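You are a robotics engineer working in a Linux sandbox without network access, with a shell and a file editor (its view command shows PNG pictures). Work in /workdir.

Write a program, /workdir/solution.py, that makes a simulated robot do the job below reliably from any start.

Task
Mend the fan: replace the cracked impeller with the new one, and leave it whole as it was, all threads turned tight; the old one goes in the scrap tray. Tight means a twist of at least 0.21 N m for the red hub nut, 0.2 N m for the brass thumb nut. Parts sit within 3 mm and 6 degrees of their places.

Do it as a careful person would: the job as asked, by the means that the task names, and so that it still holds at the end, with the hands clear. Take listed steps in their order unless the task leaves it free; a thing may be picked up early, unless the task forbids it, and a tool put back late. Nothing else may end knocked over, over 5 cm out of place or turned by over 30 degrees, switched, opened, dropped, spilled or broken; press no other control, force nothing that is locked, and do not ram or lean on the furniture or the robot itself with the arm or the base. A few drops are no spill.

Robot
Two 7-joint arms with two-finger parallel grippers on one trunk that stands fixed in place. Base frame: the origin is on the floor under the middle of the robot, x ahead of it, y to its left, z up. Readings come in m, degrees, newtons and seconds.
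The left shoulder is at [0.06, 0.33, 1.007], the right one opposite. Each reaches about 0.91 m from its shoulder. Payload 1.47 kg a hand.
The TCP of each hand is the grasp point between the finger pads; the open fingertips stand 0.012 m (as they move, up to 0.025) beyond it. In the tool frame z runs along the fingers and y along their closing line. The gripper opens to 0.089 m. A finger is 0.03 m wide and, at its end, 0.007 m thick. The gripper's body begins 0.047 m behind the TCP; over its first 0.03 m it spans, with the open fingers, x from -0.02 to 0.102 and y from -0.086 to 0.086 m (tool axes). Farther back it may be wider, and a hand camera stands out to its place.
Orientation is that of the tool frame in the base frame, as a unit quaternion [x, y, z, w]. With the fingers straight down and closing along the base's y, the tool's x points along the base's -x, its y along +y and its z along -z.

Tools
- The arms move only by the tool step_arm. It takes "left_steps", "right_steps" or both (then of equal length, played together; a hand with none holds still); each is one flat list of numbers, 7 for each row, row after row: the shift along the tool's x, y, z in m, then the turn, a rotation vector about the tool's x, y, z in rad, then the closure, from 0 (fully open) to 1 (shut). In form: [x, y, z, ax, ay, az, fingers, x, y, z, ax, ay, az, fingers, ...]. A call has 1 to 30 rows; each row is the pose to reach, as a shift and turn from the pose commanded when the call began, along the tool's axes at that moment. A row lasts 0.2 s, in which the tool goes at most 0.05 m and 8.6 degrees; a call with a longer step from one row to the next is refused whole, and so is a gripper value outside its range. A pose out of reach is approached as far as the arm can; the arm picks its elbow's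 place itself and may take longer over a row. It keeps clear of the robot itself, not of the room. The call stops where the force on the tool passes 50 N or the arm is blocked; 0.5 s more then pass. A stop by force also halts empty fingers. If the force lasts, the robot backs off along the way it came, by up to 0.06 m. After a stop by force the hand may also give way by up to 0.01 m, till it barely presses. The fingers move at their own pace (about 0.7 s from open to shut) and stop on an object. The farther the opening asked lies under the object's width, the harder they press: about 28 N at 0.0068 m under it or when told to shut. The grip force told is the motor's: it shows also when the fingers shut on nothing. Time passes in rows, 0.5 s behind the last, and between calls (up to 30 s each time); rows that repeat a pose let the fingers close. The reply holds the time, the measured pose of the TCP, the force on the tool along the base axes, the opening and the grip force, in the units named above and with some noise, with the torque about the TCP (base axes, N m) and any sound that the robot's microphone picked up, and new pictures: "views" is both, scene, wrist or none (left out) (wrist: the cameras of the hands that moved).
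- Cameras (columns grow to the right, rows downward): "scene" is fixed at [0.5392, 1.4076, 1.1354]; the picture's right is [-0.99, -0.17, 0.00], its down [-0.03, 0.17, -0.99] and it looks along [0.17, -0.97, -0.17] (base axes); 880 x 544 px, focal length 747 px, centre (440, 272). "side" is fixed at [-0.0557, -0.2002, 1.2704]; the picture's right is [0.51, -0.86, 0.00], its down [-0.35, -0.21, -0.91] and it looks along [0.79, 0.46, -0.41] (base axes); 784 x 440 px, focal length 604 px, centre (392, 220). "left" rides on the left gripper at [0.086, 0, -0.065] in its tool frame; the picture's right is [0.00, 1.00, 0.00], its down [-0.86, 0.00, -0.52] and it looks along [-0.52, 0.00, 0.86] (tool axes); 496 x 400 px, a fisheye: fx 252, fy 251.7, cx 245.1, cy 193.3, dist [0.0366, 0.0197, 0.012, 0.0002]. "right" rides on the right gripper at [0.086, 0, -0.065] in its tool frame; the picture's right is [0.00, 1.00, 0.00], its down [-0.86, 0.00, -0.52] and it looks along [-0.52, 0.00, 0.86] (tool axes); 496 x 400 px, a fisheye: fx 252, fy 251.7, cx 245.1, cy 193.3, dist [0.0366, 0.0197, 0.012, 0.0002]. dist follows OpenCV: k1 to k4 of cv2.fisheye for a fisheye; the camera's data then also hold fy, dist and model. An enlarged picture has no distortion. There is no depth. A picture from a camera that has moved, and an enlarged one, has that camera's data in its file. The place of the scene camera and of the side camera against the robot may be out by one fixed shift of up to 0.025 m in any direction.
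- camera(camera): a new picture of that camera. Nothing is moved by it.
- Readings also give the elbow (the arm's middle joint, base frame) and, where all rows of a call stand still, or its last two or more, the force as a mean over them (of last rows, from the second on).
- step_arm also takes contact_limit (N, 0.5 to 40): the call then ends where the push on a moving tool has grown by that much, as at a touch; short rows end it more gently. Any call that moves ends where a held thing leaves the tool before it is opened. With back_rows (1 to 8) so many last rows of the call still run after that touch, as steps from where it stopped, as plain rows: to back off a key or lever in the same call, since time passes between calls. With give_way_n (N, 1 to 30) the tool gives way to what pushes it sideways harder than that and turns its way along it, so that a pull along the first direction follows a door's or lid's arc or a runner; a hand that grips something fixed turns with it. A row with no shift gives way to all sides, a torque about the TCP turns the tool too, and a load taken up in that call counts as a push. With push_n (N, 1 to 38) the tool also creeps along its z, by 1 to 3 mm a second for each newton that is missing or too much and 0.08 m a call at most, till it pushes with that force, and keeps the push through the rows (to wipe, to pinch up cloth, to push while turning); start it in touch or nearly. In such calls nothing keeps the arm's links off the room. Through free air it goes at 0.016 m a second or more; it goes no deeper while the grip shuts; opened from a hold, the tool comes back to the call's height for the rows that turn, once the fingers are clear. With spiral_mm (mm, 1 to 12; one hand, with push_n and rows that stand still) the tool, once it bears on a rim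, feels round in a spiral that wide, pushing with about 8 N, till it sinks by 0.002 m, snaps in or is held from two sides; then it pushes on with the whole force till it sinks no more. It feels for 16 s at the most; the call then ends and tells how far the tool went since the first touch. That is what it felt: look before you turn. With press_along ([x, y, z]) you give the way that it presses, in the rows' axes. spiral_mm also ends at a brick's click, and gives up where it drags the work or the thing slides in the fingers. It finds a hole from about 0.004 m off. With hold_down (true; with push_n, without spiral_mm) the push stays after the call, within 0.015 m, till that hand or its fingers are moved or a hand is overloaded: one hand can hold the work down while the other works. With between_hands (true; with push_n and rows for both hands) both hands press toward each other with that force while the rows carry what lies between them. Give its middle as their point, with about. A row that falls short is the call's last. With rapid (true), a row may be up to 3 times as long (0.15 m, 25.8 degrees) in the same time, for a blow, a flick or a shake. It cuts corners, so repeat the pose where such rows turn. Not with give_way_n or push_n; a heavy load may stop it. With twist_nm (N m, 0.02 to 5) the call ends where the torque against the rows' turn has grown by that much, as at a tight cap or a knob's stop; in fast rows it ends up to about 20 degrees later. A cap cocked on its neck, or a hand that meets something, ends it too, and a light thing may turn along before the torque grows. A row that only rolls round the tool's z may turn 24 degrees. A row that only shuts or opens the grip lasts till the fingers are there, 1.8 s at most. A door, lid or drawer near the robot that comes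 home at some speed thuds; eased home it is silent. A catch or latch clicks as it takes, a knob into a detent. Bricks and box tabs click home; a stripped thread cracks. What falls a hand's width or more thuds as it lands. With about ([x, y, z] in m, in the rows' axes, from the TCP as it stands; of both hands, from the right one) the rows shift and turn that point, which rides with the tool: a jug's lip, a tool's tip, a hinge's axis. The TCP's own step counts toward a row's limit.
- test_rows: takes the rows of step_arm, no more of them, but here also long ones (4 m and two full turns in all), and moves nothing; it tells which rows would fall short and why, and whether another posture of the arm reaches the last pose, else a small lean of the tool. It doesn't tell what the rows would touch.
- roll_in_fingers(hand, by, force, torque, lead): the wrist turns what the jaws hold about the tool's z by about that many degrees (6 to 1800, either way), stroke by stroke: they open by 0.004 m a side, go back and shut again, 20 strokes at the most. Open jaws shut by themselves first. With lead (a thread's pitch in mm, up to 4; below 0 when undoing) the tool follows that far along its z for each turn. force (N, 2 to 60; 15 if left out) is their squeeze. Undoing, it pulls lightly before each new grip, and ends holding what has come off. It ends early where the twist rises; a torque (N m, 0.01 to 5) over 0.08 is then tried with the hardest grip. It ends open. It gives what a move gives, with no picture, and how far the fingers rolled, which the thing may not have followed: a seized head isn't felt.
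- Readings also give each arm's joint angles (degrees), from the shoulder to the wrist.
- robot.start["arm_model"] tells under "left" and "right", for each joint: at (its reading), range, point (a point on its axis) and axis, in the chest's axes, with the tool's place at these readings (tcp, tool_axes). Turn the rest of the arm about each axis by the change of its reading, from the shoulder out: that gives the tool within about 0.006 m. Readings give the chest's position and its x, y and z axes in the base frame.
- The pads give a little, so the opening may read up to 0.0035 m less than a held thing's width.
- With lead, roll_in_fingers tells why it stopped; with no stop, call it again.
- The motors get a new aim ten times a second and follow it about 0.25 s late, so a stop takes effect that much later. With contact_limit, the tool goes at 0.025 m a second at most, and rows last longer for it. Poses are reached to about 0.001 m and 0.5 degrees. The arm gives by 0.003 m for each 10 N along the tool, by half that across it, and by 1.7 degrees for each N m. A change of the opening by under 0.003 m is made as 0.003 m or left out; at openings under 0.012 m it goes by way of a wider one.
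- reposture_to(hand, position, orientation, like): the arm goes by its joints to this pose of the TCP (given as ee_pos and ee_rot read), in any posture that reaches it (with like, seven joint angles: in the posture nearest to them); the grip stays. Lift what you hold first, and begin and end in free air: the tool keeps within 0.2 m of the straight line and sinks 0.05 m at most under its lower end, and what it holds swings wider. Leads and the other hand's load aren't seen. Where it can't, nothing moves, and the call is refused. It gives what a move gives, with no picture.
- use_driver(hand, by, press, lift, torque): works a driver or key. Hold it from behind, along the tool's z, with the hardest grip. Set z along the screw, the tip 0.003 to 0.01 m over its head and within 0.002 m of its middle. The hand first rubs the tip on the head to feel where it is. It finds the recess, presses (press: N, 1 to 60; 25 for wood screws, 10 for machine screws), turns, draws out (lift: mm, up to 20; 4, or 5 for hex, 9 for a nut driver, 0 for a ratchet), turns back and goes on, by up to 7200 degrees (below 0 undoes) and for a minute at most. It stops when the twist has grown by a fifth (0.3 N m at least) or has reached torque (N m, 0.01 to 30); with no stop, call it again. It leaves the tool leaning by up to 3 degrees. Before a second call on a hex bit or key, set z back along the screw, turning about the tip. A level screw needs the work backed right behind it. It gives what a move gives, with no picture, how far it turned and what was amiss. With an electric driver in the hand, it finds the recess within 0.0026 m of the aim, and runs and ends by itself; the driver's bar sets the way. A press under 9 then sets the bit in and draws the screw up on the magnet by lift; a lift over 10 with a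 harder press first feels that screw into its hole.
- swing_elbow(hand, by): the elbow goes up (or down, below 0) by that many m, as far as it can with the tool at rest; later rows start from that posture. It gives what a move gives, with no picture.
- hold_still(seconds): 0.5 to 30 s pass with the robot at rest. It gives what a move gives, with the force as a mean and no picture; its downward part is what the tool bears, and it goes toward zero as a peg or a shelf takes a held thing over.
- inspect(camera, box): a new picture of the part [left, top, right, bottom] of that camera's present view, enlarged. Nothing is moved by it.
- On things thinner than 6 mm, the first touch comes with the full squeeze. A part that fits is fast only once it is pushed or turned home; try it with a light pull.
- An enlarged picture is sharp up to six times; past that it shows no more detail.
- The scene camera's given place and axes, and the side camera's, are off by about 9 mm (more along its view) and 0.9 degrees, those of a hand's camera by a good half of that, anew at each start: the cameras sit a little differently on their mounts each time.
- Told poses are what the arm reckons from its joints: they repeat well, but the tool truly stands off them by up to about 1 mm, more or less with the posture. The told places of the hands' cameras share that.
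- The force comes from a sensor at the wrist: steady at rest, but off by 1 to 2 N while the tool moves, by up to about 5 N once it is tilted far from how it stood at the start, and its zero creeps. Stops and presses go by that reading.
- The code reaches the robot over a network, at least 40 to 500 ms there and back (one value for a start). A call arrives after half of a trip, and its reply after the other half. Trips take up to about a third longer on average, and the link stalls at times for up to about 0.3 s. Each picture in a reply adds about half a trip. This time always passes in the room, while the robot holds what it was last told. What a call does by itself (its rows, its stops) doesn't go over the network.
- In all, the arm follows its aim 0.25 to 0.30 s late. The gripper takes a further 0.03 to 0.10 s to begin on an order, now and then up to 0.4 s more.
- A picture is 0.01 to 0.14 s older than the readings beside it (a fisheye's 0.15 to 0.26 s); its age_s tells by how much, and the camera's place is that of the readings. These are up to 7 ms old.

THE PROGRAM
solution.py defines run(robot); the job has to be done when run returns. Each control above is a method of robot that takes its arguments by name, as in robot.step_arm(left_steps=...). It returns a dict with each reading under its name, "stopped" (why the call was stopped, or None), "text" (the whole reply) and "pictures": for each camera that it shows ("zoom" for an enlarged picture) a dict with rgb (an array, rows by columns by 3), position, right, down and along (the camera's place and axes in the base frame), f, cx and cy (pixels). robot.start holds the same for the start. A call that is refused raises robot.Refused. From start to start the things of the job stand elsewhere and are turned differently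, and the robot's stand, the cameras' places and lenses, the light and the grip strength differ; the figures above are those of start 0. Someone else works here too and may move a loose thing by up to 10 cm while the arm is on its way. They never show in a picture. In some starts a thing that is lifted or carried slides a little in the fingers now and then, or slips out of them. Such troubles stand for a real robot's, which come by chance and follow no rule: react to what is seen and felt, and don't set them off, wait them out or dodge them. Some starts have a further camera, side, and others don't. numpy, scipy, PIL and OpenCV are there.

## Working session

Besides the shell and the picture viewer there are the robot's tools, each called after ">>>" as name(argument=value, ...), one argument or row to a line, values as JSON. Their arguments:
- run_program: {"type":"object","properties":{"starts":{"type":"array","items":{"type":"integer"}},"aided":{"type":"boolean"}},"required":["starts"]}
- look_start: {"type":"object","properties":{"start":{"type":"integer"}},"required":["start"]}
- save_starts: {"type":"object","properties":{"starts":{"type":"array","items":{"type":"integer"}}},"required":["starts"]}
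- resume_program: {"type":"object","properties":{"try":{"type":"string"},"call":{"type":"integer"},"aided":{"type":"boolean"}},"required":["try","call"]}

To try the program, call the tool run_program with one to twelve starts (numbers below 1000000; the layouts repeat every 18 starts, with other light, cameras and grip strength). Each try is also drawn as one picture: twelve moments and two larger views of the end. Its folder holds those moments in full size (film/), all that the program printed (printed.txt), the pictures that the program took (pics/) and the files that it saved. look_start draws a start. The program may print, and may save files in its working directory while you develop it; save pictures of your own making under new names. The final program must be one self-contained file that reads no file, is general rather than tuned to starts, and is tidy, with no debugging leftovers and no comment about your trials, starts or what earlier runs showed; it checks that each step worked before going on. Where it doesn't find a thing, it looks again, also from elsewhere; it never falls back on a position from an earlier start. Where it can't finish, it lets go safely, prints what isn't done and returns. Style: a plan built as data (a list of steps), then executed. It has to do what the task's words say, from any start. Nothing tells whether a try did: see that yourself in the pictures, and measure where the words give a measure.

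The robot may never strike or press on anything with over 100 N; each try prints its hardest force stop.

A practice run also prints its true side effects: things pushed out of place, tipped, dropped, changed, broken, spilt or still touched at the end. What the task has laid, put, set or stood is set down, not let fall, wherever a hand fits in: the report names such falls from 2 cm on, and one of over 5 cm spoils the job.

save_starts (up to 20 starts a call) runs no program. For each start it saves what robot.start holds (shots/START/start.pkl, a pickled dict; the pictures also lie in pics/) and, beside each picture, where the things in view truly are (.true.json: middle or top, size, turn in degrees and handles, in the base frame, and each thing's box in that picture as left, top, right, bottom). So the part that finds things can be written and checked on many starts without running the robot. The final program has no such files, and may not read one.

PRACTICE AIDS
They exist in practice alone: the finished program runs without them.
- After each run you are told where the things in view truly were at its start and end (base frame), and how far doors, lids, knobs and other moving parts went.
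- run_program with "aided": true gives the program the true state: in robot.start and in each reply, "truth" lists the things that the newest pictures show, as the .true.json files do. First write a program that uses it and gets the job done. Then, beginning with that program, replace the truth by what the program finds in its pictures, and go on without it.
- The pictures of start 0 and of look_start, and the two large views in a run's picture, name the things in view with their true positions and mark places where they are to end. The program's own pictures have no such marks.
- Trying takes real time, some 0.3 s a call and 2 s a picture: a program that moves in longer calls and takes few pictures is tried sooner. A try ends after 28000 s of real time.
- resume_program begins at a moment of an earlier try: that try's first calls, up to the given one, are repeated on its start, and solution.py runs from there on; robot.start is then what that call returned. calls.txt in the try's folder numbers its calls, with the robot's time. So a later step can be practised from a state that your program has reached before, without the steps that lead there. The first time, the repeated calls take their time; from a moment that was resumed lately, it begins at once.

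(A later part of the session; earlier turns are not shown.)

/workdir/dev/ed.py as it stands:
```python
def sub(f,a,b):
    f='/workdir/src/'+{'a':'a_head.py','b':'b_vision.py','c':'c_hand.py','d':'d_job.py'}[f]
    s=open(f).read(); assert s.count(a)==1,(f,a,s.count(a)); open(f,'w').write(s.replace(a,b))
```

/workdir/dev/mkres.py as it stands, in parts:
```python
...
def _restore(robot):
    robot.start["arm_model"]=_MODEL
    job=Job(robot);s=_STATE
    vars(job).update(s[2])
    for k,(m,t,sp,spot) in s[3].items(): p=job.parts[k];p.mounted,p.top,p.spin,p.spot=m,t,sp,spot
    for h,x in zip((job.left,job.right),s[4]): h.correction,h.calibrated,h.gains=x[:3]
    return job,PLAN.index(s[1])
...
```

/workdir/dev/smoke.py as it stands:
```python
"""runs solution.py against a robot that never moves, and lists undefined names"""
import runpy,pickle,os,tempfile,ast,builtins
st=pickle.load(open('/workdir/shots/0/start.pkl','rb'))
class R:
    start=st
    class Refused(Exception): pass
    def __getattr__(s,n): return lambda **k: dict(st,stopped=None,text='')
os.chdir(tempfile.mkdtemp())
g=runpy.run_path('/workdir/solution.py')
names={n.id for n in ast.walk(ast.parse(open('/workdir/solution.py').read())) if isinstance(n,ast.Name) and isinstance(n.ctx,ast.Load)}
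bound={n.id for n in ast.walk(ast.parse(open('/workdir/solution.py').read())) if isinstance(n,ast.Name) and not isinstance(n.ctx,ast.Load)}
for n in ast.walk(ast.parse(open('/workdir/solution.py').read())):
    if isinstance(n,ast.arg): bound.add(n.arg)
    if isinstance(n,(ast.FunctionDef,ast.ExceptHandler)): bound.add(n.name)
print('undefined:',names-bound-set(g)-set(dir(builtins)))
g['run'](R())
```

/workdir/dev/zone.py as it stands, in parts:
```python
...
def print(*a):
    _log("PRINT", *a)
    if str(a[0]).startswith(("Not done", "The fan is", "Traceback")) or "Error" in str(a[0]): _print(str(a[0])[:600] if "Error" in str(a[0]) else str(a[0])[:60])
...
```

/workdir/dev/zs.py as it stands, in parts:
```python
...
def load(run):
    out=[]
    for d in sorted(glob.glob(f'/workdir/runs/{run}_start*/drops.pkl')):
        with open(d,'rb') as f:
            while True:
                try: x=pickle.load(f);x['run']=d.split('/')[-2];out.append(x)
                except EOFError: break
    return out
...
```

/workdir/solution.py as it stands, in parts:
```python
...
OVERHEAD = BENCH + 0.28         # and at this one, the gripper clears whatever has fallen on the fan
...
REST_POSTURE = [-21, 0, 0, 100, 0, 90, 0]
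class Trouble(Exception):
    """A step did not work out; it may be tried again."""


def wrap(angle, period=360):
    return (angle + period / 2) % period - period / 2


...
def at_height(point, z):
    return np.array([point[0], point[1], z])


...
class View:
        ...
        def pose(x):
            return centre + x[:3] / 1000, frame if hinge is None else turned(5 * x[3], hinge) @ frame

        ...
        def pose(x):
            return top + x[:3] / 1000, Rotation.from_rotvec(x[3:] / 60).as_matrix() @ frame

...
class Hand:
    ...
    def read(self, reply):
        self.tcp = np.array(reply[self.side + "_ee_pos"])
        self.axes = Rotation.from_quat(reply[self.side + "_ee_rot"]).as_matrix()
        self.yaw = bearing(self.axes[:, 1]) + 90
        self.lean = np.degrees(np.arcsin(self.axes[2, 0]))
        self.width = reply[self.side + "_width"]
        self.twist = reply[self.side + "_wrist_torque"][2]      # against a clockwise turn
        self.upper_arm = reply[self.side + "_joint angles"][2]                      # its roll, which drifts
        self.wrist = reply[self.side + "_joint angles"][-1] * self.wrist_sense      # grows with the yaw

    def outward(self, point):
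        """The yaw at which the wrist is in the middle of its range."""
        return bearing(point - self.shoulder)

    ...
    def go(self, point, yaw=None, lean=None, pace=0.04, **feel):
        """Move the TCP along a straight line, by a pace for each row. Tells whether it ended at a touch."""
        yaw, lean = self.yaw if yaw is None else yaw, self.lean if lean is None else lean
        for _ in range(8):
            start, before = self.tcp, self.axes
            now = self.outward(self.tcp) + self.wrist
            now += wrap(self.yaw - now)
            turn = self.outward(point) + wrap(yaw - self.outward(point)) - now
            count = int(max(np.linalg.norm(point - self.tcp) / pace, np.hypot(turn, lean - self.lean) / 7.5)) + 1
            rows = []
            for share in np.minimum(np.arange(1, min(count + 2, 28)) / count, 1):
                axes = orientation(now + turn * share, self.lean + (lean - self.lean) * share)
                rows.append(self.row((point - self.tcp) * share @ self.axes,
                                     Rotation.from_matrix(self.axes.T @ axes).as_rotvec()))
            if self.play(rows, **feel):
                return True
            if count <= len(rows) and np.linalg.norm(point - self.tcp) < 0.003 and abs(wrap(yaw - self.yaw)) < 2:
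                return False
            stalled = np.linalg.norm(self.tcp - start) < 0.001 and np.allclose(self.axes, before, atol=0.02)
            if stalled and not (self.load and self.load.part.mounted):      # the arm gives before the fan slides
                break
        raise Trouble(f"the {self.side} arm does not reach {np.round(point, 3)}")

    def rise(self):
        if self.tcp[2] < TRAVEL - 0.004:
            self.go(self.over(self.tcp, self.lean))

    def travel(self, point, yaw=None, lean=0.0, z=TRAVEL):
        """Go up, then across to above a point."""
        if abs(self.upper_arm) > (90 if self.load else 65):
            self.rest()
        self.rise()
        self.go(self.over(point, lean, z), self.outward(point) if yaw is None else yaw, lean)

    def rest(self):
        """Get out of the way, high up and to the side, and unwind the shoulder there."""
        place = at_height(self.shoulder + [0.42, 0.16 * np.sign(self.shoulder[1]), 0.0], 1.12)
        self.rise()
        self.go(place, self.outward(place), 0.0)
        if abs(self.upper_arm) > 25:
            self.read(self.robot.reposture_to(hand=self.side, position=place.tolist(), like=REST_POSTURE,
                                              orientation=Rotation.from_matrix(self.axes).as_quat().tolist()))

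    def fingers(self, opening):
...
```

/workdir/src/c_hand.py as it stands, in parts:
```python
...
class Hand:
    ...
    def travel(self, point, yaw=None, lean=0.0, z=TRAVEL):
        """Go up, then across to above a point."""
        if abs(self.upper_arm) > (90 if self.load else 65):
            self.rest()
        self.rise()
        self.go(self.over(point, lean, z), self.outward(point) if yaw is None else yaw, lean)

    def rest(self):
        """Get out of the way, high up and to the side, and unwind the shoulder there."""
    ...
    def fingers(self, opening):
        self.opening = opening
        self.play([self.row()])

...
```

```bash
cd /workdir; sed -n '331,$p' src/d_job.py
```

```text
            hand.grip(part)
            if not hand.lift():
                hand.release(part.kind)
                raise Trouble(f"the {part.name} does not come free")
            if part is self.cracked and part.mounted:
                self.blade_spin = part.spin
            part.mounted, part.lost_by = False, None

    def set_down(self, hand, place, floor):
        """Put the held part down. Tells whether it did get down to the floor; if not, it is still held."""
        part = hand.load.part
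        top, yaw = at_height(place, floor + part.kind.height), self.clear_yaw(hand, place, hand.load.lean)
        hand.travel(top, yaw, hand.load.lean)
        hand.check_load()
        care = GENTLY if hand.load.lean > LEAN_AT_FAN else {}
        if hand.carry(top + 0.04 * UP, yaw, **care) or hand.lower(top, yaw, 3) > hand.load.doubt:
            hand.rise()
            return False
        part.top, part.spin = at_height(hand.load_top(), top[2]), hand.yaw + hand.load.spin
        hand.release(part.kind)
        hand.rise()
        return True

    def put_aside(self, hand):
        part = hand.load.part
        if part.spot is None:
            self.allot_spot(part)
        for _ in range(3):
            if self.set_down(hand, part.spot, BENCH):
                return
            self.bare &= apart(self.grid, part.spot) > part.kind.radius + 0.04
            self.allot_spot(part)
        raise Trouble(f"the {part.name} finds no free place on the bench")

    def salvage(self, hand, part, axis):
        """Take a part that lies aslant or hemmed in, and put it on the bench."""
        tcp, yaw, lean, slant = self.way_in(hand, part, axis)
        before = tcp - CLEARING * orientation(yaw, lean)[:, 2]
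        part.blocked += (orientation(yaw, lean),)
        hand.opening = part.kind.width + 0.009
        hand.travel(before, yaw, lean, OVERHEAD)
        if hand.go(before, **GENTLY):
            raise Trouble(f"the gripper met something over the {part.name}")
        try:
            if hand.go(tcp, pace=0.003, contact_limit=4) and np.linalg.norm(hand.tcp - tcp) > 0.006:
                raise Trouble(f"the fingers met something at the {part.name}")
            hand.grip(part, anyhow=part.kind.thread > 0)
            hand.load.lean = slant
            if not hand.lift(-orientation(yaw, lean if part.kind.thread else slant)[:, 2], 0.08):
                raise Trouble(f"the {part.name} does not come free")
        except Trouble:
            hand.release(part.kind)
            hand.go(before, **GENTLY)
            raise
        part.blocked = ()
        hand.rise()
        hand.go(hand.over(hand.tcp, slant, max(hand.tcp[2], TRAVEL)), lean=slant)
        self.put_aside(hand)

    def let_go(self):
        """After a trouble: put down what is held, open the fingers, get clear and look for what has fallen."""
        for hand in (self.right, self.left):
            if hand.load and not hand.load.part.mounted:
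                self.put_aside(hand)
            hand.load = None
            hand.fingers(max(hand.opening, hand.width + 0.01))
            hand.rise()
        self.right.rest()
        for part in self.parts.values():
            if part.lost_by:
                self.find_fallen(part.lost_by, part)
                self.right.rest()

    def give_up(self, hand):
        """Lower whatever is still held till it bears, open the fingers and get clear."""
        if hand.load:
            hand.go(at_height(hand.tcp, BENCH + FINGERTIP), pace=0.003, contact_limit=3)
            hand.release(hand.load.part.kind)
        hand.rest()

    # The steps

    def survey(self):
        """Look over the bench for the fan, the new impeller, the tray and bare places."""
        self.withdraw()
        views, guards, impellers, trays = [], [], [], []
        for x, lean in ((0.5, 25.0), (0.42, 15.0), (0.52, 40.0)):
            for y in (0.55, 0.33, 0.11, -0.11):
                self.left.go(np.array([x, y, 1.12]), 0.0, lean)
                view = self.left.glance()
                views.append(view)
                ahead = np.array([0.6, view.origin[1], BENCH + IMPELLER.height])
                guards += pattern_matches(view, self.guard, at_height(ahead, GUARD.seat), 0.3, CAMERA_DOUBT)
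                impellers += pattern_matches(view, self.new, ahead, 0.3)
                trays.append(match_tray(view, ahead + [0.02, -0.05, 0.0], 0.3))
            guard, new, tray = (max(found, key=lambda match: match[0], default=(0,))
                                for found in (guards, impellers, trays))
            if guard[0] > 0.28 and new[0] > 0.37 and tray[0] > 0.85:
                self.guard.top, self.new.top, self.tray = guard[1], new[1], tray[1]
                self.grid, self.bare = bare_bench(views, guard[1], min(guard[1][0] - 0.095, new[1][0] - 0.017))
                return
        raise Trouble("the fan, the new impeller and the tray are not all to be seen")

    def tune_camera(self):
        self.find_fan()
        nearest = min((nut.top for nut in self.nuts), key=lambda top: apart(top, self.left.shoulder))
        self.left.calibrate(THUMB_NUT.rings, at_height(nearest, THUMB_NUT.seat))
        for part in self.parts.values():
            if part.mounted:
                part.top = self.place_of(part)
        self.fan_known = False

    def look_closer(self):
        self.locate(self.left, self.new)
        self.find_tray(self.left)

    def draw_fan_near(self):
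        """Bring all three posts within reach of the upright tool, by the shortest way that is free."""
        for _ in range(3):
            self.find_fan()
            posts = [self.place_of(nut) for nut in self.nuts]
            if max(apart(post, self.left.shoulder) for post in posts) <= UPRIGHT_REACH:
                return
            shifts = plane_grid(np.zeros(3), 0.2, 0.005).reshape(-1, 3)
            fit = np.all([apart(post + shifts, self.left.shoulder) < UPRIGHT_REACH - 0.008 for post in posts], axis=0)
            for place, radius in self.loose_things():
                fit &= apart(self.fan + shifts, place) >= min(BASE_RADIUS + radius + 0.005, apart(self.fan, place))
            if fit.any():
                self.slide_fan(min(shifts[fit], key=np.linalg.norm))
        raise Trouble("the fan cannot be brought within reach")

    def make_room(self):
        if self.scrapping_hand() is self.right:
            self.allot_spot(self.cracked)
        if self.best_spot(self.guard, self.left) is None:
            self.cracked.spot = None
        for part in (self.guard, *self.nuts, self.hub_nut):
            self.allot_spot(part)

    def unscrew(self, part):
        """Turn a nut till it has risen off its thread, and lift it off."""
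        hand, kind = self.left, part.kind
        if not part.mounted:
            return
        self.draw_fan_near()
        self.straddle(hand, part)
        free = kind.seat + kind.thread
        for _ in range(4):
            for _ in range(max(2, int((free - part.top[2]) / kind.pitch * 180 / WRIST_RANGE) + 1)):
                hand.regrip(kind, -WRIST_RANGE, kind.seat + TURNING_HEIGHT)
                hand.roll(-2 * WRIST_RANGE, kind.pitch)
            hand.release(kind)
            if not self.examine(hand, part, at_height(part.top, free), spread=kind.thread):
                raise Trouble(f"the {part.name} is not to be seen between the fingers")
            if part.top[2] > free - 0.002:
                hand.go(part.top + GRIP_HEIGHT * UP)
                hand.grip(part)
                if hand.lift():
                    part.mounted = False
                    return
                hand.release(kind)
        raise Trouble(f"the {part.name} does not come off its thread")

    def set_aside(self, part):
        if part.spot is None:
            self.allot_spot(part)
        self.pick(self.left, part, self.left.lean_for(part.spot))
        self.put_aside(self.left)

    def scrap(self, part):
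        """Lay a part in the tray; where that is far, the right hand takes the part over on the bench."""
        hand = self.scrapping_hand()
        if hand is self.right:
            if part.mounted or hand.lean_for(part.top) > 20:
                self.set_aside(part)
            self.left.rest()
            if not hand.calibrated:
                self.locate(hand, part)
                hand.calibrate(part.kind.rings, at_height(part.top, BENCH + part.kind.height))
        self.find_tray(hand)
        self.pick(hand, part, hand.lean_for(self.tray))
        if not self.set_down(hand, self.tray, TRAY_FLOOR):
            raise Trouble(f"the {part.name} does not get down into the tray")
        self.find_tray(hand)
        self.locate(hand, part)
        if apart(part.top, self.tray) > 0.03 or part.top[2] > TRAY_FLOOR + part.kind.height + 0.006:
            raise Trouble(f"the {part.name} does not lie in the tray")
        part.spot = None
        self.right.rest()

    def put_on(self, part):
        """Lower a part over its pin or pins, as far as it goes without turning."""
        hand, kind = self.left, part.kind
        self.find_fan()
        if kind.thread:
            self.draw_fan_near()
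        if kind is GUARD:
            self.sight_studs()
        self.pick(hand, part)
        mark = (HUB_NUT.rings, HUB_NUT.seat) if kind is GUARD else kind.pin
        middle = self.sight_mark(mark, self.place_of(part), 0.0 if kind.thread else CAMERA_PLACE[0])
        top, outward = at_height(middle, kind.seat + kind.thread), hand.outward(middle)
        hand.travel(top, outward, hand.load.lean)
        if not hand.check_load():
            raise Trouble(f"the {part.name} is not to be made out in the fingers")
        spin = self.spin if kind is GUARD else self.blade_spin
        yaw = outward + wrap(spin - hand.load.spin - outward, kind.symmetry)
        hand.travel(top, yaw, hand.load.lean)
        for rise in (0.008, 0.004):
            hand.carry(at_height(top, kind.pin[1] + kind.height + rise), yaw)
        if hand.lower(top, yaw, 5) > 0.002 and hand.feel_in(top) > 0.002:
            raise Trouble(f"the {part.name} does not go on")
        part.top, part.spin, part.mounted = top, hand.yaw + hand.load.spin, True
        hand.release(kind)
        seen = self.examine(hand, part, top, spread=0.004) if kind.thread else self.visit(hand, part, top, 0.012, 0.0)
        if not seen or apart(part.top, top) > 0.003 or abs(part.top[2] - top[2]) > 0.003:
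            part.lost_by = hand
            raise Trouble(f"the {part.name} does not sit in its place")
        part.top = top

    def seated(self, hand, part):
        return (self.examine(hand, part, at_height(part.top, part.kind.seat), spread=part.kind.thread)
                and part.top[2] < part.kind.seat + 0.0015)

    def tighten(self, part):
        """Run a nut down its thread, then turn it on by small steps till it bears the twist asked for at rest."""
        hand, kind = self.left, part.kind
        z = kind.seat + TURNING_HEIGHT
        if np.linalg.norm(hand.tcp - part.top) < 0.025:
            hand.go(at_height(part.top, z + kind.thread), lean=0.0)
        else:
            self.draw_fan_near()
            self.straddle(hand, part)
        zero, borne = hand.twist, 0.0
        for _ in range(16):
            hand.regrip(kind, WRIST_RANGE, z)
            if hand.roll(2 * WRIST_RANGE, kind.pitch, twist_nm=0.15) and self.seated(hand, part):
                break
        else:
            raise Trouble(f"the {part.name} does not run down its thread")
        hand.regrip(kind, 90, z)
        for turn in range(0, 180, 3):
            hand.roll(3, 0.0)
            borne = max(borne, hand.twist - zero)
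            if hand.twist - zero > kind.tight + np.interp(turn, (60, 180), (0.08, 0.02)):
                break
        hand.release(kind)
        hand.rise()
        if borne < kind.tight + 0.02:
            raise Trouble(f"the {part.name} bears only {borne:.2f} N m")
        print(f"The {part.name} bears {borne:.2f} N m.")

    def push_fan_back(self):
        for slack in (0.003, 0.003, 0.006, 0.02):
            self.find_fan()
            if np.linalg.norm(self.drawn) < slack:
                return
            self.slide_fan(-self.drawn, -self.swung)
        raise Trouble("the fan does not go back to its place")

    def look_over(self):
        """See that the guard and its nuts are down in their places."""
        self.fan_known = False
        self.find_fan()
        for part in (self.guard, *self.nuts):
            self.locate(self.left, part)
            if np.linalg.norm(part.top - self.place_of(part)) > 0.004:
                raise Trouble(f"the {part.name} is not in its place")

    def withdraw(self):
        self.right.rest()
        self.left.rest()


PLAN = [
    ("survey", None),
    ("tune_camera", None),
    ("look_closer", None),
    ("draw_fan_near", None),
    ("make_room", None),
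    *[(action, nut) for nut in THUMB_NUTS for action in ("unscrew", "set_aside")],
    ("set_aside", "guard"),
    ("unscrew", "hub nut"),
    ("set_aside", "hub nut"),
    ("scrap", "cracked impeller"),
    ("put_on", "new impeller"),
    ("put_on", "hub nut"),
    ("tighten", "hub nut"),
    ("put_on", "guard"),
    *[(action, nut) for nut in THUMB_NUTS for action in ("put_on", "tighten")],
    ("push_fan_back", None),
    ("look_over", None),
    ("withdraw", None),
]
ATTEMPTS = 6


def wording(step):
    return " ".join(filter(None, step)).replace("_", " ")


def carry_out(job, step, troubles):
    """Do one step, letting go and beginning it anew after each trouble. Tells whether it was done."""
    action, name = step
    for _ in range(ATTEMPTS):
        try:
            getattr(job, action)(*([job.parts[name]] if name else []))
            return True
        except troubles as trouble:
            print(f"{wording(step)}: {trouble}")
        for _ in range(2):
            try:
                job.let_go()
                break
            except troubles as trouble:
                print(f"letting go: {trouble}")
    return False


def run(robot):
    job, troubles = Job(robot), (Trouble, robot.Refused, ValueError)      # the last from a fit that breaks down
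    for number, step in enumerate(PLAN):
        if not carry_out(job, step, troubles):
            for hand in (job.right, job.left):
                with suppress(*troubles):
                    job.give_up(hand)
            print("Not done: " + "; ".join(map(wording, PLAN[number:])))
            return
    print("The fan is mended.")
```

```bash
cd /workdir; cat dev/lg.sh dev/mkres.py dev/x9.py dev/build.sh dev/ed.py; dev/lg.sh 054_start1063 285 318
```

```text
#!/bin/bash
# usage: lg.sh RUN from to [all]
awk -v a=$2 -v b=$3 '$1>=a && $1<=b' /workdir/runs/$1/log.txt | if [ "$4" = all ]; then cat; elif [ "$4" = brief ]; then grep -Ev "^ *[0-9]+ +[0-9.]+     " ; else grep -Ev "search_rings|match_tray"; fi | sed -E 's/ +/ /g; s/\(left hand\)|\(right hand\)//; s/the force on the tool changed.*/TOUCH/; s/the torque grew.*/TWIST/; s/contact_limit/cl/' | cut -c1-${W:-190}
"""mkres.py RUN CALL [extra.py]: solution.py that restores the job's state of a logged try at the step that holds CALL"""
import sys,pickle,base64,zlib,subprocess
run,call=sys.argv[1],int(sys.argv[2])
S=[]
with open(f'/workdir/runs/{run}/states.pkl','rb') as f:
    while True:
        try: S.append(pickle.load(f))
        except EOFError: break
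s=[x for x in S if x[0]<=call][-1];print('state at',s[0],s[1])
st=pickle.load(open(f'/workdir/shots/{int(run.split("start")[1])%18}/start.pkl','rb'))
blob=base64.b64encode(zlib.compress(pickle.dumps((s,st['arm_model'])))).decode()
code=f'''
import base64 as _b64, zlib as _zl
_STATE,_MODEL=_pk.loads(_zl.decompress(_b64.b64decode("{blob}")))
def _restore(robot):
    robot.start["arm_model"]=_MODEL
    job=Job(robot);s=_STATE
    vars(job).update(s[2])
    for k,(m,t,sp,spot) in s[3].items(): p=job.parts[k];p.mounted,p.top,p.spin,p.spot=m,t,sp,spot
    for h,x in zip((job.left,job.right),s[4]): h.correction,h.calibrated,h.gains=x[:3]
    return job,PLAN.index(s[1])
def _finish(job,robot,first,last=None):
    for step in PLAN[first:last]:
        if not carry_out(job,step,(Trouble,robot.Refused)): print("Not done",step);return
    print("done")
def _main(robot):
    job,k=_restore(robot);_finish(job,robot,k)
'''
if len(sys.argv)>3: code+=open(sys.argv[3]).read()
code+='''
def run(robot):
    try: _main(_Spy(robot))
    except Exception: print(_tb.format_exc()[-900:])
'''
open('/workdir/dev/_res.py','w').write(code)
subprocess.run(['/workdir/dev/build.sh','dbg.py','_res.py'])
_wrap(Job, "locate_aslant", lambda s, r, h, p: (p.name, p.top, "axis", r, _near(p.top)))
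_wrap(Job, "way_in", lambda s, r, h, p, a, *b: (r[0], "turn %.0f lean %.0f slant %.0f" % (r[1] - h.outward(p.top), r[2], r[3])))
_sa = search_aslant
def search_aslant(*a):
    r = _sa(*a); _log("search_aslant %.2f" % r[0], r[1], r[2][:, 2]); return r
def _main(robot):
    job, k = _restore(robot)
    job.left.calibrated = False; job.left.correction = np.zeros(6)
    job.left.fingers(0.04)
    first, second = job.nuts[:2]
    first.mounted = second.mounted = False
    first.top = np.array([0.606, -0.011, 0.755])
    job.left.calibrate(THUMB_NUT.rings, first.top)
    job.fan_known = False; job.guard.top = np.array([0.63, 0.183, 0.876]); job.find_fan()
    second.top, second.lost_by = np.array([0.6, 0.27, 0.755]), job.left
    T = (Trouble, robot.Refused, ValueError); hand = job.left
    try: job.let_go()
    except Trouble as e: print(e)
    print("natural", carry_out(job, ("set_aside", "second thumb nut"), T), second.top)
    for turn in (0, 35, -50):
        _log("STAGE", turn)
        job.pick(hand, second, 55)
        top = at_height(second.spot, BENCH + 0.02); yaw = hand.outward(top) + turn
        hand.load.lean = -20
        hand.travel(top, yaw, -20); hand.carry(top + 0.04 * UP, yaw); hand.lower(top, yaw, 3)
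        hand.release(THUMB_NUT); hand.rise(); second.top = top
        try: job.salvage(hand, second, job.locate_aslant(hand, second))
        except Trouble as e: print(e); job.let_go()
        print("staged", turn, carry_out(job, ("set_aside", "second thumb nut"), T), second.top)
_wrap(Hand, "grip", lambda s, r, *a: ("width", s.width))
_wrap(Job, "tip_over", lambda s, r, *a: (r,))
#!/bin/bash
cd /workdir; python3 - "$@" <<'PY'
import glob,sys
s='\n\n\n'.join(open(f).read().strip('\n') for f in sorted(glob.glob('src/*.py')))+'\n'
for f in sys.argv[1:]: s+=open('dev/'+f).read()
open('solution.py','w').write(s);compile(s,'s','exec');print(len(s.split('\n')),'lines')
PY
def sub(f,a,b):
    f='/workdir/src/'+{'a':'a_head.py','b':'b_vision.py','c':'c_hand.py','d':'d_job.py'}[f]
    s=open(f).read(); assert s.count(a)==1,(f,a,s.count(a)); open(f,'w').write(s.replace(a,b))
 285 963.2 l 4 [0.5285 0.3561 0.9398] yaw -43.0 lean 9.6 J -9.7 -54.2 w 0.0152 F [0.4, 0.0, -0.7] Tz -0.01 
 286 965.6 l 8 [0.528 0.3561 0.9402] yaw -43.1 lean 55.1 J -25.5 -121.9 w 0.0152 F [0.9, -0.7, 0.2] Tz -0.05 
 287 970.7 l 11 [0.5398 0.3546 0.9398] yaw 29.8 lean 55.2 J -54.0 -32.3 w 0.0152 F [0.6, -0.5, -0.5] Tz 0.11 
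 288 970.7 fit_rings 0.38 [0.5468 0.3548 0.9245]
 288 970.7 fit_rings 0.40 [0.5468 0.3548 0.924 ]
 288 970.7 fit_rings 0.38 [0.5469 0.3544 0.9255]
 288 970.7 fit_rings 0.42 [0.5466 0.3549 0.9266]
 288 970.7 fit_rings 0.41 [0.5467 0.3548 0.9221]
 288 970.7 fit_rings 0.41 [0.5486 0.3565 0.9219]
 288 970.7 fit_rings 0.53 [0.5454 0.3545 0.9234]
 288 970.7 check_load True [-0.0107 0.0029 0.0133] lean 28.2 spin 141.8 [0.5454 0.3545 0.9234] | brass thumb nut [0.546, 0.358] top 0.929 yaw 26.0 tilt 89
 289 973.6 l 5 [0.5412 0.359 0.8113] yaw 30.2 lean 27.9 J -6.8 -99.8 w 0.0152 F [0.2, 0.0, -0.3] Tz 0.03 
 290 977.0 l 13 [0.5411 0.3582 0.778 ] yaw 30.2 lean 28.5 J -14.9 -90.8 w 0.0152 F [1.0, -0.6, 1.2] Tz 0.03 {'cl': 3} 
 291 978.3 l 10 [0.5407 0.3584 0.778 ] yaw 30.3 lean 28.4 J -14.6 -90.8 w 0.0152 F [0.6, 0.1, 0.5] Tz 0.02 {'cl': 3} stopped in row 2 : TOUCH
 291 978.3 lower 0.0062
 292 979.5 l 1 [0.5407 0.3584 0.7779] yaw 30.3 lean 28.4 J -14.6 -90.8 w 0.0344 F [0.5, -0.1, -0.3] Tz 0.05 
 293 981.5 l 6 [0.5415 0.3593 0.9403] yaw 30.2 lean 28.3 J 8.5 -120.8 w 0.0344 F [0.6, -0.1, 0.0] Tz 0.04 
 293 981.5 STEP ('set_aside', 'second thumb nut')
 294 983.8 l 7 [0.5393 0.3545 0.9394] yaw 3.0 lean -0.1 J 35.0 -164.8 w 0.0377 F [0.3, 0.4, -0.2] Tz 0.01 
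 296 983.8 examine second thumb nut False guess [0.5395 0.3544 0.755 ] -> [0.5395 0.3544 0.755 ] spin 172.1 | brass thumb nut [0.537, 0.356] top 0.767 yaw -149.0 tilt 90
 297 987.3 l 5 [0.4498 0.3504 1.0602] yaw 2.6 lean 25.1 J 128.5 -155.6 w 0.0377 F [0.7, 0.2, 0.1] Tz 0.0 
 299 990.0 l 6 [0.4764 0.4739 1.1138] yaw 18.9 lean 3.0 J 38.3 -168.4 w 0.0377 F [0.7, 0.1, -0.4] Tz 0.02 ['left hand out of reach, approached as far as the arm can: row 5 (row 5: joint 6 at
 300 991.0 l 2 [0.477 0.4767 1.1149] yaw 18.9 lean 2.4 J 22.9 -173.4 w 0.0377 F [0.3, -0.1, -0.2] Tz 0.01 ['left hand out of reach, approached as far as the arm can: row 1 (row 1: joint 6, 7
 301 992.0 l 2 [0.4774 0.4782 1.1148] yaw 19.4 lean 2.6 J 20.2 -173.9 w 0.0377 F [0.0, 0.1, -0.6] Tz 0.0 ['left hand out of reach, approached as far as the arm can: row 1 (row 1: joint 6, 7 
 302 993.0 l 2 [0.4765 0.479 1.1145] yaw 19.4 lean 2.5 J 20.2 -174.1 w 0.0377 F [0.5, 0.0, -0.4] Tz 0.01 ['left hand out of reach, approached as far as the arm can: row 1 (row 1: joint 6, 7 
 303 994.0 l 2 [0.4765 0.4787 1.1154] yaw 19.4 lean 2.5 J 20.2 -174.0 w 0.0377 F [0.6, 0.4, -0.4] Tz 0.0 ['left hand out of reach, approached as far as the arm can: row 1 (row 1: joint 6, 7 
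 303 994.0 TROUBLE the left arm does not reach [0.48 0.49 1.12]
 304 995.1 r 1 [ 0.4799 -0.4902 1.1198] yaw -21.1 lean 0.2 J -2.8 0.5 w 0.0888 F [-0.2, 1.0, -0.4] Tz -0.01 
 305 996.3 l 1 [0.4765 0.4788 1.1153] yaw 19.5 lean 2.5 J 20.2 -174.0 w 0.0477 F [0.6, 0.4, -0.6] Tz 0.0 
 306 997.6 r 2 [ 0.4799 -0.4902 1.1199] yaw -21.1 lean 0.2 J -2.8 0.5 w 0.0888 F [-0.4, 0.7, -0.4] Tz 0.0 
 307 999.8 l 7 [0.5401 0.3544 0.9401] yaw 3.2 lean 0.2 J 50.7 -157.1 w 0.0363 F [0.5, 0.0, 0.0] Tz 0.01 
 309 999.8 examine second thumb nut False guess [0.5395 0.3544 0.755 ] -> [0.5395 0.3544 0.755 ] spin 172.1 | brass thumb nut [0.537, 0.356] top 0.767 yaw -149.0 tilt 90
 310 1003.4 l 5 [0.45 0.3499 1.0603] yaw 3.1 lean 25.1 J 123.5 -144.8 w 0.0363 F [0.5, -0.3, 0.1] Tz 0.03 
 312 1006.8 l 6 [0.4778 0.4738 1.1132] yaw 18.6 lean 2.9 J 36.0 -169.3 w 0.0363 F [0.3, -0.3, -0.3] Tz 0.01 ['left hand out of reach, approached as far as the arm can: row 5 (row 5: joint 6 
 313 1007.9 l 2 [0.4778 0.4757 1.1138] yaw 19.1 lean 2.7 J 24.2 -172.8 w 0.0363 F [0.5, -0.1, -0.2] Tz 0.0 ['left hand out of reach, approached as far as the arm can: row 1 (row 1: joint 6, 
 314 1008.9 l 2 [0.477 0.4773 1.1151] yaw 19.1 lean 2.8 J 16.8 -175.3 w 0.0363 F [0.3, 0.2, -0.5] Tz 0.0 ['left hand out of reach, approached as far as the arm can: row 1 (row 1: joint 6, 7 
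 315 1009.9 l 2 [0.4771 0.4774 1.1147] yaw 19.1 lean 2.7 J 16.9 -175.3 w 0.0363 F [0.5, 0.2, -0.6] Tz 0.0 ['left hand out of reach, approached as far as the arm can: row 1 (row 1: joint 6, 7
 315 1009.9 TROUBLE the left arm does not reach [0.48 0.49 1.12]
 316 1010.9 r 1 [ 0.4799 -0.4899 1.1201] yaw -21.1 lean 0.2 J -2.7 0.5 w 0.0888 F [-0.4, 0.8, -0.5] Tz -0.01 
 317 1012.1 l 1 [0.4771 0.4774 1.1147] yaw 19.1 lean 2.3 J 17.0 -175.3 w 0.0462 F [0.6, 0.4, -0.3] Tz 0.01 
 318 1013.3 r 2 [ 0.48 -0.4901 1.1201] yaw -20.6 lean -0.3 J -2.9 -0.1 w 0.0888 F [-0.4, 0.8, -0.3] Tz -0.01 
```

```bash
cd /workdir; sed -n 1,80p dev/dbg.py | cut -c1-260; ls runs/054_start1063; dev/lg.sh 054_start1063 262 287 | grep -E "^ *[0-9]+ [0-9.]+ [lr] |STAGE|way_in"; grep -E "^ *300 " runs/054_start1063/log.txt | cut -c1-600; python3 -c "
import pickle
s=pickle.load(open('shots/0/start.pkl','rb'))
print(s['arm_model']['left']['range'])"
```

```text
# ---- development logging
import traceback as _tb, pickle as _pk
np.set_printoptions(precision=4, suppress=True, linewidth=220)
_S = dict(t=0.0, n=0, truth=None, pic=0)
_print = print
def _log(*a):
    with open("log.txt", "a") as f: _print("%4d %6.1f" % (_S["n"], _S["t"]), *a, file=f)
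class _Spy:
    def __init__(s, r): s._r = r; s.start = r.start; s.Refused = r.Refused
    def __getattr__(s, name):
        def call(**kw):
            try: r = getattr(s._r, name)(**kw)
            except s._r.Refused as e:
                _log("REFUSED", name, e); raise
            _S["n"] += 1; _S["t"] = r.get("time", _S["t"])
            if r.get("truth"): _S["truth"] = r["truth"]
            if name == "reposture_to": _log("reposture", kw["hand"], r[kw["hand"] + "_joint angles"], r["stopped"])
            if name == "step_arm":
                h = "left" if "left_steps" in kw else "right"
                R = Rotation.from_quat(r[h + "_ee_rot"]).as_matrix()
                extra = [l[:160] for l in r["text"].split("\n") if not l.startswith(("left_", "right_", "chest", "time", "left joints", "right joints", "stopped in"))]
                _log("   ", h[0], len(kw[h + "_steps"]) // 7, np.array(r[h + "_ee_pos"]), "yaw %.1f lean %.1f" % (bearing(R[:, 1]) + 90, np.degrees(np.arcsin(R[2, 0]))), "J", r[h + "_joint angles"][2], r[h + "_joint angles"][-1],
                     "w", r[h + "_width"], "F", r[h + "_force"], "Tz", r[h + "_wrist_torque"][2], {k: v for k, v in kw.items() if k not in ("views", h + "_steps", "press_along")} or "", (r["stopped"] or "")[:75], extra or "")
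            return r
        return call
def _near(p):
    T = [t for t in _S["truth"] or [] if "centre" in t and "foot_top_z" in t and t["name"] != "fan motor"]
    if not T or p is None: return ""
    t = min(T, key=lambda t: np.linalg.norm(np.r_[t["centre"][:2], t["foot_top_z"][1]] - p))
    return "| %s %s top %s yaw %s tilt %s" % (t["name"], t["centre"][:2], t["foot_top_z"][1], t["yaw"], t["tilt"])
def _wrap(cls, name, say):
    f = getattr(cls, name)
    def g(self, *a, **k):
        r = f(self, *a, **k); _log(name, *say(self, r, *a)); return r
    setattr(cls, name, g)
_wrap(Job, "examine", lambda s, r, h, p, g, *a: (p.name, r, "guess", g, "->", p.top, "spin %.1f" % p.spin, _near(p.top)))
_wrap(Job, "sight_mark", lambda s, r, m, p, *a: (m, p, "->", r))
_wrap(Job, "settle_fan", lambda s, r, *a: (s.fan, s.spin))
_wrap(Job, "find_tray", lambda s, r, *a: (s.tray, _near(s.tray)))
_wrap(Job, "allot_spot", lambda s, r, p: (p.name, p.spot))
_wrap(Hand, "calibrate", lambda s, r, *a: (s.correction * 1000,))
_wrap(Hand, "check_load", lambda s, r: (r, s.load.offset, "lean %.1f spin %.1f" % (s.load.lean, s.load.spin), s.load_top(), _near(s.load_top())))
_wrap(Hand, "lower", lambda s, r, *a: ("%.4f" % r,))
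_wrap(Hand, "feel_in", lambda s, r, *a: ("%.4f" % r,))
for _n in ("search_rings", "fit_rings", "fit_guard", "match_tray"):
    def _mk(f, n):
        def g(*a, **k):
            r = f(*a, **k); _log("      ", n, "%.2f" % r[0], r[1]); return r
        return g
    globals()[_n] = _mk(globals()[_n], _n)
_carry, _run, _init = carry_out, run, Trouble.__init__
def _tinit(s, *a): _init(s, *a); _log("TROUBLE", *a)
Trouble.__init__ = _tinit
def carry_out(job, step, troubles):
    _log("STEP", step)
    with open("states.pkl", "ab") as f:
        _pk.dump((_S["n"], step, {k: v for k, v in vars(job).items() if k in ("fan", "tray", "grid", "bare", "spin", "blade_spin", "fan_known", "drawn", "swung")},
                  {p.name: (p.mounted, p.top, p.spin, p.spot) for p in job.parts.values()}, [(h.correction, h.calibrated, h.gains, h.opening) for h in (job.left, job.right)]), f)
    return _carry(job, step, troubles)
def run(robot):
    try: _run(_Spy(robot))
    except Exception: _log(_tb.format_exc()); _print(_tb.format_exc()[-200:])
calls.txt
film
film.png
log.txt
pics
printed.txt
solution.py
states.pkl
 262 886.8 l 6 [0.3926 0.2543 1.0589] yaw -12.6 lean 24.9 J 4.8 -4.2 w 0.0352 F [0.5, 0.3, 0.0] Tz -0.02 
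 264 889.3 l 6 [0.5304 0.3514 1.0595] yaw 2.5 lean 25.0 J 0.5 -0.5 w 0.0352 F [0.4, -0.1, 0.0] Tz 0.02 
 266 910.9 l 4 [0.4414 0.3507 1.0598] yaw 2.9 lean 25.0 J 0.2 -0.4 w 0.0352 F [0.7, -0.1, -0.1] Tz 0.01 
 269 913.4 l 4 [0.3858 0.4451 1.0601] yaw 19.6 lean 24.9 J -4.2 4.1 w 0.0352 F [0.5, 0.2, -0.3] Tz 0.01 
 272 916.3 l 6 [0.3834 0.2552 1.0592] yaw -13.1 lean 24.8 J 4.4 -4.4 w 0.0352 F [0.7, 0.1, 0.3] Tz -0.02 
 275 919.1 l 6 [0.522 0.3524 1.0603] yaw 3.0 lean 25.2 J 0.0 -0.1 w 0.0352 F [0.4, -0.4, 0.0] Tz 0.03 
 277 919.1 way_in [0.5376 0.3467 0.7752] turn -45 lean 10 slant 55
 278 938.7 l 8 [0.5296 0.354 1.0203] yaw -43.0 lean 10.0 J -10.7 -51.7 w 0.0352 F [0.3, 0.2, 0.3] Tz -0.01 
 279 944.9 l 27 [0.5295 0.3541 0.8881] yaw -43.0 lean 10.1 J -10.4 -56.8 w 0.0352 F [0.3, -0.3, 0.2] Tz 0.01 {'cl': 6} 
 280 948.2 l 12 [0.5297 0.354 0.834 ] yaw -43.0 lean 9.5 J -9.5 -60.3 w 0.0352 F [0.7, -0.7, 0.0] Tz 0.0 {'cl': 6} 
 281 953.2 l 21 [0.5381 0.3467 0.7749] yaw -43.0 lean 9.6 J -6.4 -64.3 w 0.0352 F [0.4, 0.3, -0.1] Tz -0.01 {'cl': 4} 
 282 954.7 l 1 [0.5381 0.3467 0.7751] yaw -43.0 lean 9.5 J -6.5 -64.3 w 0.0152 F [0.4, 0.1, 0.2] Tz -0.01 
 283 956.7 l 6 [0.5371 0.3474 0.779 ] yaw -43.0 lean 9.6 J -6.6 -64.1 w 0.0152 F [0.5, -0.2, -0.8] Tz 0.0 {'cl': 4} 
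 284 961.6 l 20 [0.5283 0.3562 0.8545] yaw -43.0 lean 9.6 J -9.4 -58.9 w 0.0152 F [0.6, -0.3, -0.7] Tz -0.01 {'cl': 6} 
 285 963.2 l 4 [0.5285 0.3561 0.9398] yaw -43.0 lean 9.6 J -9.7 -54.2 w 0.0152 F [0.4, 0.0, -0.7] Tz -0.01 
 286 965.6 l 8 [0.528 0.3561 0.9402] yaw -43.1 lean 55.1 J -25.5 -121.9 w 0.0152 F [0.9, -0.7, 0.2] Tz -0.05 
 287 970.7 l 11 [0.5398 0.3546 0.9398] yaw 29.8 lean 55.2 J -54.0 -32.3 w 0.0152 F [0.6, -0.5, -0.5] Tz 0.11 
 300  991.0     l 2 [0.477  0.4767 1.1149] yaw 18.9 lean 2.4 J 22.9 -173.4 w 0.0377 F [0.3, -0.1, -0.2] Tz 0.01   ['left hand out of reach, approached as far as the arm can: row 1 (row 1: joint 6, 7 at its end (1 is at the shoulder); short by 0.015 m and 3.0 degrees)']
[[-175.0, 175.0], [-116.0, 118.0], [-175.0, 175.0], [-3.0, 181.0], [-175.0, 175.0], [-95.0, 178.0], [-175.0, 175.0]]
```

```bash
cd /workdir/dev; cat > /tmp/ed1.py <<'EOF'
from ed import sub
sub('a', '''    """A step did not work out; it may be tried again."""
''', '''    """A step did not work out; it may be tried again."""


class OutOfReach(Trouble):
    """The arm fell short of a pose."""
''')
sub('c', '''        self.upper_arm = reply[self.side + "_joint angles"][2]                      # its roll, which drifts
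        self.wrist = reply[self.side + "_joint angles"][-1] * self.wrist_sense      # grows with the yaw
''', '''        joints = reply[self.side + "_joint angles"]
        self.upper_arm = joints[2]                              # its roll, which drifts
        self.flipped = abs(joints[4]) > 120                     # a steep lean may leave the wrist the wrong way round
        self.wrist = joints[-1] * self.wrist_sense              # grows with the yaw
''')
sub('c', '''        raise Trouble(f"the {self.side} arm does not reach {np.round(point, 3)}")''',
 '''        raise OutOfReach(f"the {self.side} arm does not reach {np.round(point, 3)}")''')
sub('c', '''        if abs(self.upper_arm) > (90 if self.load else 65):''', '''        if self.flipped or abs(self.upper_arm) > (90 if self.load else 65):''')
sub('c', '''        """Get out of the way, high up and to the side, and unwind the shoulder there."""
        place = at_height(self.shoulder + [0.42, 0.16 * np.sign(self.shoulder[1]), 0.0], 1.12)
        self.rise()
        self.go(place, self.outward(place), 0.0)
        if abs(self.upper_arm) > 25:
            self.read(self.robot.reposture_to(hand=self.side, position=place.tolist(), like=REST_POSTURE,
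                                              orientation=Rotation.from_matrix(self.axes).as_quat().tolist()))
''', '''        """Get out of the way, high up and to the side, and unwind the arm there. Till then it may fall short."""
        place = at_height(self.shoulder + [0.42, 0.16 * np.sign(self.shoulder[1]), 0.0], 1.12)
        with suppress(OutOfReach):
            self.rise()
            self.go(place, self.outward(place), 0.0)
        if self.tcp[2] < OVERHEAD:
            raise Trouble(f"the {self.side} arm does not get clear")
        if self.flipped or abs(self.upper_arm) > 25:
            upright = Rotation.from_matrix(orientation(self.outward(place))).as_quat()
            self.read(self.robot.reposture_to(hand=self.side, position=place.tolist(), orientation=upright.tolist(),
                                              like=REST_POSTURE))
''')
EOF
cp /tmp/ed1.py edit12.py; python3 edit12.py; sed -i 's/"J", r\[h + "_joint angles"\]\[2\], r\[h + "_joint angles"\]\[-1\],/"J", r[h + "_joint angles"][2], r[h + "_joint angles"][4], r[h + "_joint angles"][-1],/' dbg.py; ./build.sh; awk 'length>120' ../solution.py; python3 smoke.py | tail -1; python3 mkres.py 026_start19 125 x9.py
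```

```text
1406 lines
Not done: survey; tune camera; look closer; draw fan near; make room; unscrew first thumb nut; set aside first thumb nut; unscrew second thumb nut; set aside second thumb nut; unscrew third thumb nut; set aside third thumb nut; set aside guard; unscrew hub nut; set aside hub nut; scrap cracked impeller; put on new impeller; put on hub nut; tighten hub nut; put on guard; put on first thumb nut; tighten first thumb nut; put on second thumb nut; tighten second thumb nut; put on third thumb nut; tighten third thumb nut; push fan back; look over; withdraw
1520 lines
state at 125 ('set_aside', 'second thumb nut')
```

>>> resume_program(
  try="051_start1063",
  call=172,
  aided=true,
)

```text
start 1063: the program ran to its end; ended at 640 s after 157 calls; force stops 0; side effects: cf nut is still touched; picture: runs/055_start1063/film.png
truly, at the start (base frame, m): fan motor middle [0.689, 0.176, 0.806], turned -103.0 degrees; new impeller middle [0.546, -0.194, 0.754], turned -110.0 degrees; fan guard middle [0.697, 0.174, 0.866], turned -103.0 degrees; red hub nut middle [0.689, 0.176, 0.835], turned -103.0 degrees; brass thumb nut middle [0.771, 0.158, 0.867], turned -103.0 degrees; brass thumb nut middle [0.664, 0.256, 0.867], turned -103.0 degrees; brass thumb nut middle [0.632, 0.115, 0.867], turned -103.0 degrees; cracked impeller middle [0.689, 0.177, 0.814], turned -103.0 degrees; scrap top [0.736, -0.145, 0.744], turned -90.0 degrees; scrap tray middle [0.736, -0.145, 0.755], turned -90.0 degrees
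truly, at the end (base frame, m): fan motor middle [0.63, 0.183, 0.806], turned -101.0 degrees; new impeller middle [0.546, -0.194, 0.754], turned -110.0 degrees; fan guard middle [0.639, 0.181, 0.866], turned -101.0 degrees; red hub nut middle [0.63, 0.183, 0.835], turned -101.0 degrees; brass thumb nut middle [0.605, -0.01, 0.747], turned 138.0 degrees; brass thumb nut middle [0.549, 0.349, 0.747], turned 53.0 degrees; brass thumb nut middle [0.575, 0.119, 0.867], turned -101.0 degrees; cracked impeller middle [0.63, 0.183, 0.814], turned -101.0 degrees; scrap top [0.736, -0.145, 0.744], turned -90.0 degrees; yellow lead middle [0.582, -0.54, 0.743]; leaflet middle [0.951, 0.215, 0.873], turned -87.0 degrees; yellow plug middle [0.71, -0.51, 0.748], turned -90.0 degrees; yellow plug middle [0.71, -0.57, 0.748], turned -90.0 degrees
natural True [0.5407 0.355  0.755 ]
Traceback (most recent call last):
  File "solution.py", line 1518, in run
    try: _main(_Spy(robot))
         ~~~~~^^^^^^^^^^^^^
  File "solution.py", line 1506, in _main
    job.pick(hand, second, 55)
    ~~~~~~~~^^^^^^^^^^^^^^^^^^
  File "solution.py", line 1077, in pick
    hand.grip(part)
    ~~~~~~~~~^^^^^^
  File "solution.py", line 1440, in g
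    r = f(self, *a, **k); _log(name, *say(self, r, *a)); return r
  File "solution.py", line 600, in grip
    raise Trouble(f"the fingers did not shut on the {part.name}")
<run_path>.Trouble: the fingers did not shut on the second thumb nut
```

```bash
cd /workdir; dev/lg.sh 055_start1063 135 160 | tail -24; cat > dev/x10.py <<'EOF'
def _main(robot):
    job, k = _restore(robot)
    hand = job.left
    hand.fingers(0.04); hand.rest()
    for place, yaws, lean in (((0.53, 0.355, 0.94), (-43, 30), 55), ((0.5, 0.33, 0.96), (50, -30), 57), ((0.48, 0.3, 0.96), (-60, 60), 57), ((0.46, 0.36, 0.96), (60, -60), 57)):
        place = np.array(place)
        try:
            hand.travel(place, yaws[0], 10.0, place[2])
            hand.go(place, lean=lean)
            hand.go(place, yaws[1], lean)
            hand.go(place, yaws[1], 28)
        except Trouble as e: print("staging:", e)
        was = hand.flipped
        try:
            hand.travel(place, z=place[2]); hand.travel(place - [0.09, 0, 0], lean=25.0, z=1.06); hand.rest()
            print("flipped", was, "->", hand.flipped, hand.tcp, round(hand.upper_arm), round(hand.wrist))
        except Trouble as e: print("FAILED", was, e)
EOF
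cd dev; python3 mkres.py 026_start19 125 x10.py
```

```text
 139 599.5 grip width 0.0248
 140 601.5 l 6 [0.5332 0.3684 0.7707] yaw 19.9 lean -0.2 J 12.7 -7.8 20.8 w 0.0248 F [0.8, -0.2, -0.5] Tz -0.01 {'cl': 4} 
 141 605.0 l 13 [0.5335 0.369 0.8155] yaw 19.9 lean -0.1 J 13.8 -5.1 18.8 w 0.0248 F [0.8, -0.1, -0.6] Tz 0.0 {'cl': 6} 
 142 606.9 l 5 [0.534 0.3683 0.9402] yaw 19.9 lean -0.1 J 14.2 -0.6 15.7 w 0.0248 F [0.6, 0.1, -0.3] Tz -0.01 
 143 609.9 l 11 [0.5398 0.3555 0.9399] yaw 90.0 lean -0.2 J 12.2 -0.9 87.6 w 0.0248 F [0.6, -0.1, -0.3] Tz 0.0 
 144 609.9 fit_rings 0.92 [0.5396 0.3562 0.9283]
 144 609.9 check_load True [ 0.0007 -0.0002 0.0116] lean -0.4 spin 5.8 [0.5396 0.3562 0.9283] | brass thumb nut [0.54, 0.356] top 0.928 yaw 57.0 tilt 0
 145 612.4 l 5 [0.54 0.3545 0.8061] yaw 89.8 lean -0.4 J 13.3 -5.3 90.7 w 0.0248 F [0.6, 0.1, -0.2] Tz 0.0 
 146 615.8 l 13 [0.5408 0.3548 0.7715] yaw 90.4 lean -0.4 J 11.9 -7.0 92.2 w 0.0248 F [0.8, 0.4, -0.3] Tz 0.0 {'cl': 3} 
 147 617.8 l 9 [0.5408 0.3544 0.7673] yaw 90.2 lean -0.4 J 11.7 -7.2 92.3 w 0.0248 F [0.8, 0.4, 0.4] Tz 0.0 {'cl': 3} stopped in row 6 : TOUCH
 147 617.8 lower 0.0007
 148 619.0 l 1 [0.5407 0.3544 0.7673] yaw 90.2 lean -0.4 J 11.7 -7.2 92.3 w 0.0348 F [0.9, 0.4, 0.3] Tz 0.0 
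 149 621.0 l 6 [0.5413 0.3542 0.9398] yaw 90.2 lean -0.4 J 12.8 -0.5 87.7 w 0.0348 F [0.4, 0.0, 0.0] Tz 0.0 
 149 621.0 STAGE 0
 150 624.5 l 13 [0.5407 0.3551 0.9399] yaw 2.7 lean -0.2 J 14.6 -1.5 0.8 w 0.0381 F [0.5, 0.1, 0.3] Tz 0.01 
 152 624.5 fit_rings 1.00 [0.5411 0.3547 0.7552]
 152 624.5 examine second thumb nut True guess [0.5407 0.355 0.755 ] -> [0.541 0.3547 0.755 ] spin 95.9 | brass thumb nut [0.541, 0.355] top 0.755 yaw 57.0 tilt 0
 153 628.1 l 10 [0.5406 0.3542 0.9398] yaw 30.0 lean 55.0 J 72.7 -43.3 86.0 w 0.0381 F [0.6, -0.5, 0.4] Tz 0.09 
 154 634.4 l 27 [0.5307 0.3479 0.8093] yaw 30.1 lean 55.0 J 102.4 -25.0 97.8 w 0.0381 F [0.9, 0.2, 0.7] Tz 0.05 {'cl': 6} 
 155 634.4 fit_rings 1.00 [0.5408 0.3545 0.7555]
 155 634.4 examine second thumb nut True guess [0.541 0.3547 0.755 ] -> [0.5408 0.3545 0.755 ] spin 95.9 | brass thumb nut [0.541, 0.355] top 0.755 yaw 57.0 tilt 0
 156 638.1 l 12 [0.5299 0.349 0.7798] yaw 30.1 lean 55.0 J 108.0 -20.1 99.6 w 0.0381 F [0.6, -0.1, 0.8] Tz 0.06 {'cl': 5} 
 157 639.7 l 1 [0.5297 0.349 0.781 ] yaw 30.1 lean 55.2 J 107.9 -20.1 99.6 w 0.0 F [-0.1, 0.2, 3.6] Tz 0.03 
 157 639.7 TROUBLE the fingers did not shut on the second thumb nut
1506 lines
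state at 125 ('set_aside', 'second thumb nut')
```

>>> resume_program(
  try="051_start1063",
  call=172,
  aided=true,
)

```text
start 1063: the program ran to its end; ended at 480 s after 61 calls; force stops 0; side effects: none; picture: runs/056_start1063/film.png
truly, at the start (base frame, m): fan motor middle [0.689, 0.176, 0.806], turned -103.0 degrees; new impeller middle [0.546, -0.194, 0.754], turned -110.0 degrees; fan guard middle [0.697, 0.174, 0.866], turned -103.0 degrees; red hub nut middle [0.689, 0.176, 0.835], turned -103.0 degrees; brass thumb nut middle [0.771, 0.158, 0.867], turned -103.0 degrees; brass thumb nut middle [0.664, 0.256, 0.867], turned -103.0 degrees; brass thumb nut middle [0.632, 0.115, 0.867], turned -103.0 degrees; cracked impeller middle [0.689, 0.177, 0.814], turned -103.0 degrees; scrap top [0.736, -0.145, 0.744], turned -90.0 degrees; scrap tray middle [0.736, -0.145, 0.755], turned -90.0 degrees
truly, at the end (base frame, m): fan motor middle [0.63, 0.183, 0.806], turned -101.0 degrees; new impeller middle [0.546, -0.194, 0.754], turned -110.0 degrees; fan guard middle [0.639, 0.181, 0.866], turned -101.0 degrees; red hub nut middle [0.63, 0.183, 0.835], turned -101.0 degrees; brass thumb nut middle [0.605, -0.01, 0.747], turned 138.0 degrees; brass thumb nut middle [0.575, 0.278, 0.759], turned 1.0 degrees; brass thumb nut middle [0.575, 0.119, 0.867], turned -101.0 degrees; cracked impeller middle [0.63, 0.183, 0.814], turned -101.0 degrees; scrap top [0.736, -0.145, 0.744], turned -90.0 degrees; yellow lead middle [0.582, -0.54, 0.743]; yellow plug middle [0.71, -0.51, 0.748], turned -90.0 degrees; yellow plug middle [0.71, -0.57, 0.748], turned -90.0 degrees
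flipped True -> False [0.4793 0.4902 1.1202] -1 0
flipped True -> False [0.4804 0.4901 1.1205] -1 0
flipped True -> False [0.4809 0.49   1.1194] -2 0
flipped True -> False [0.4802 0.4907 1.1195] -2 0
```

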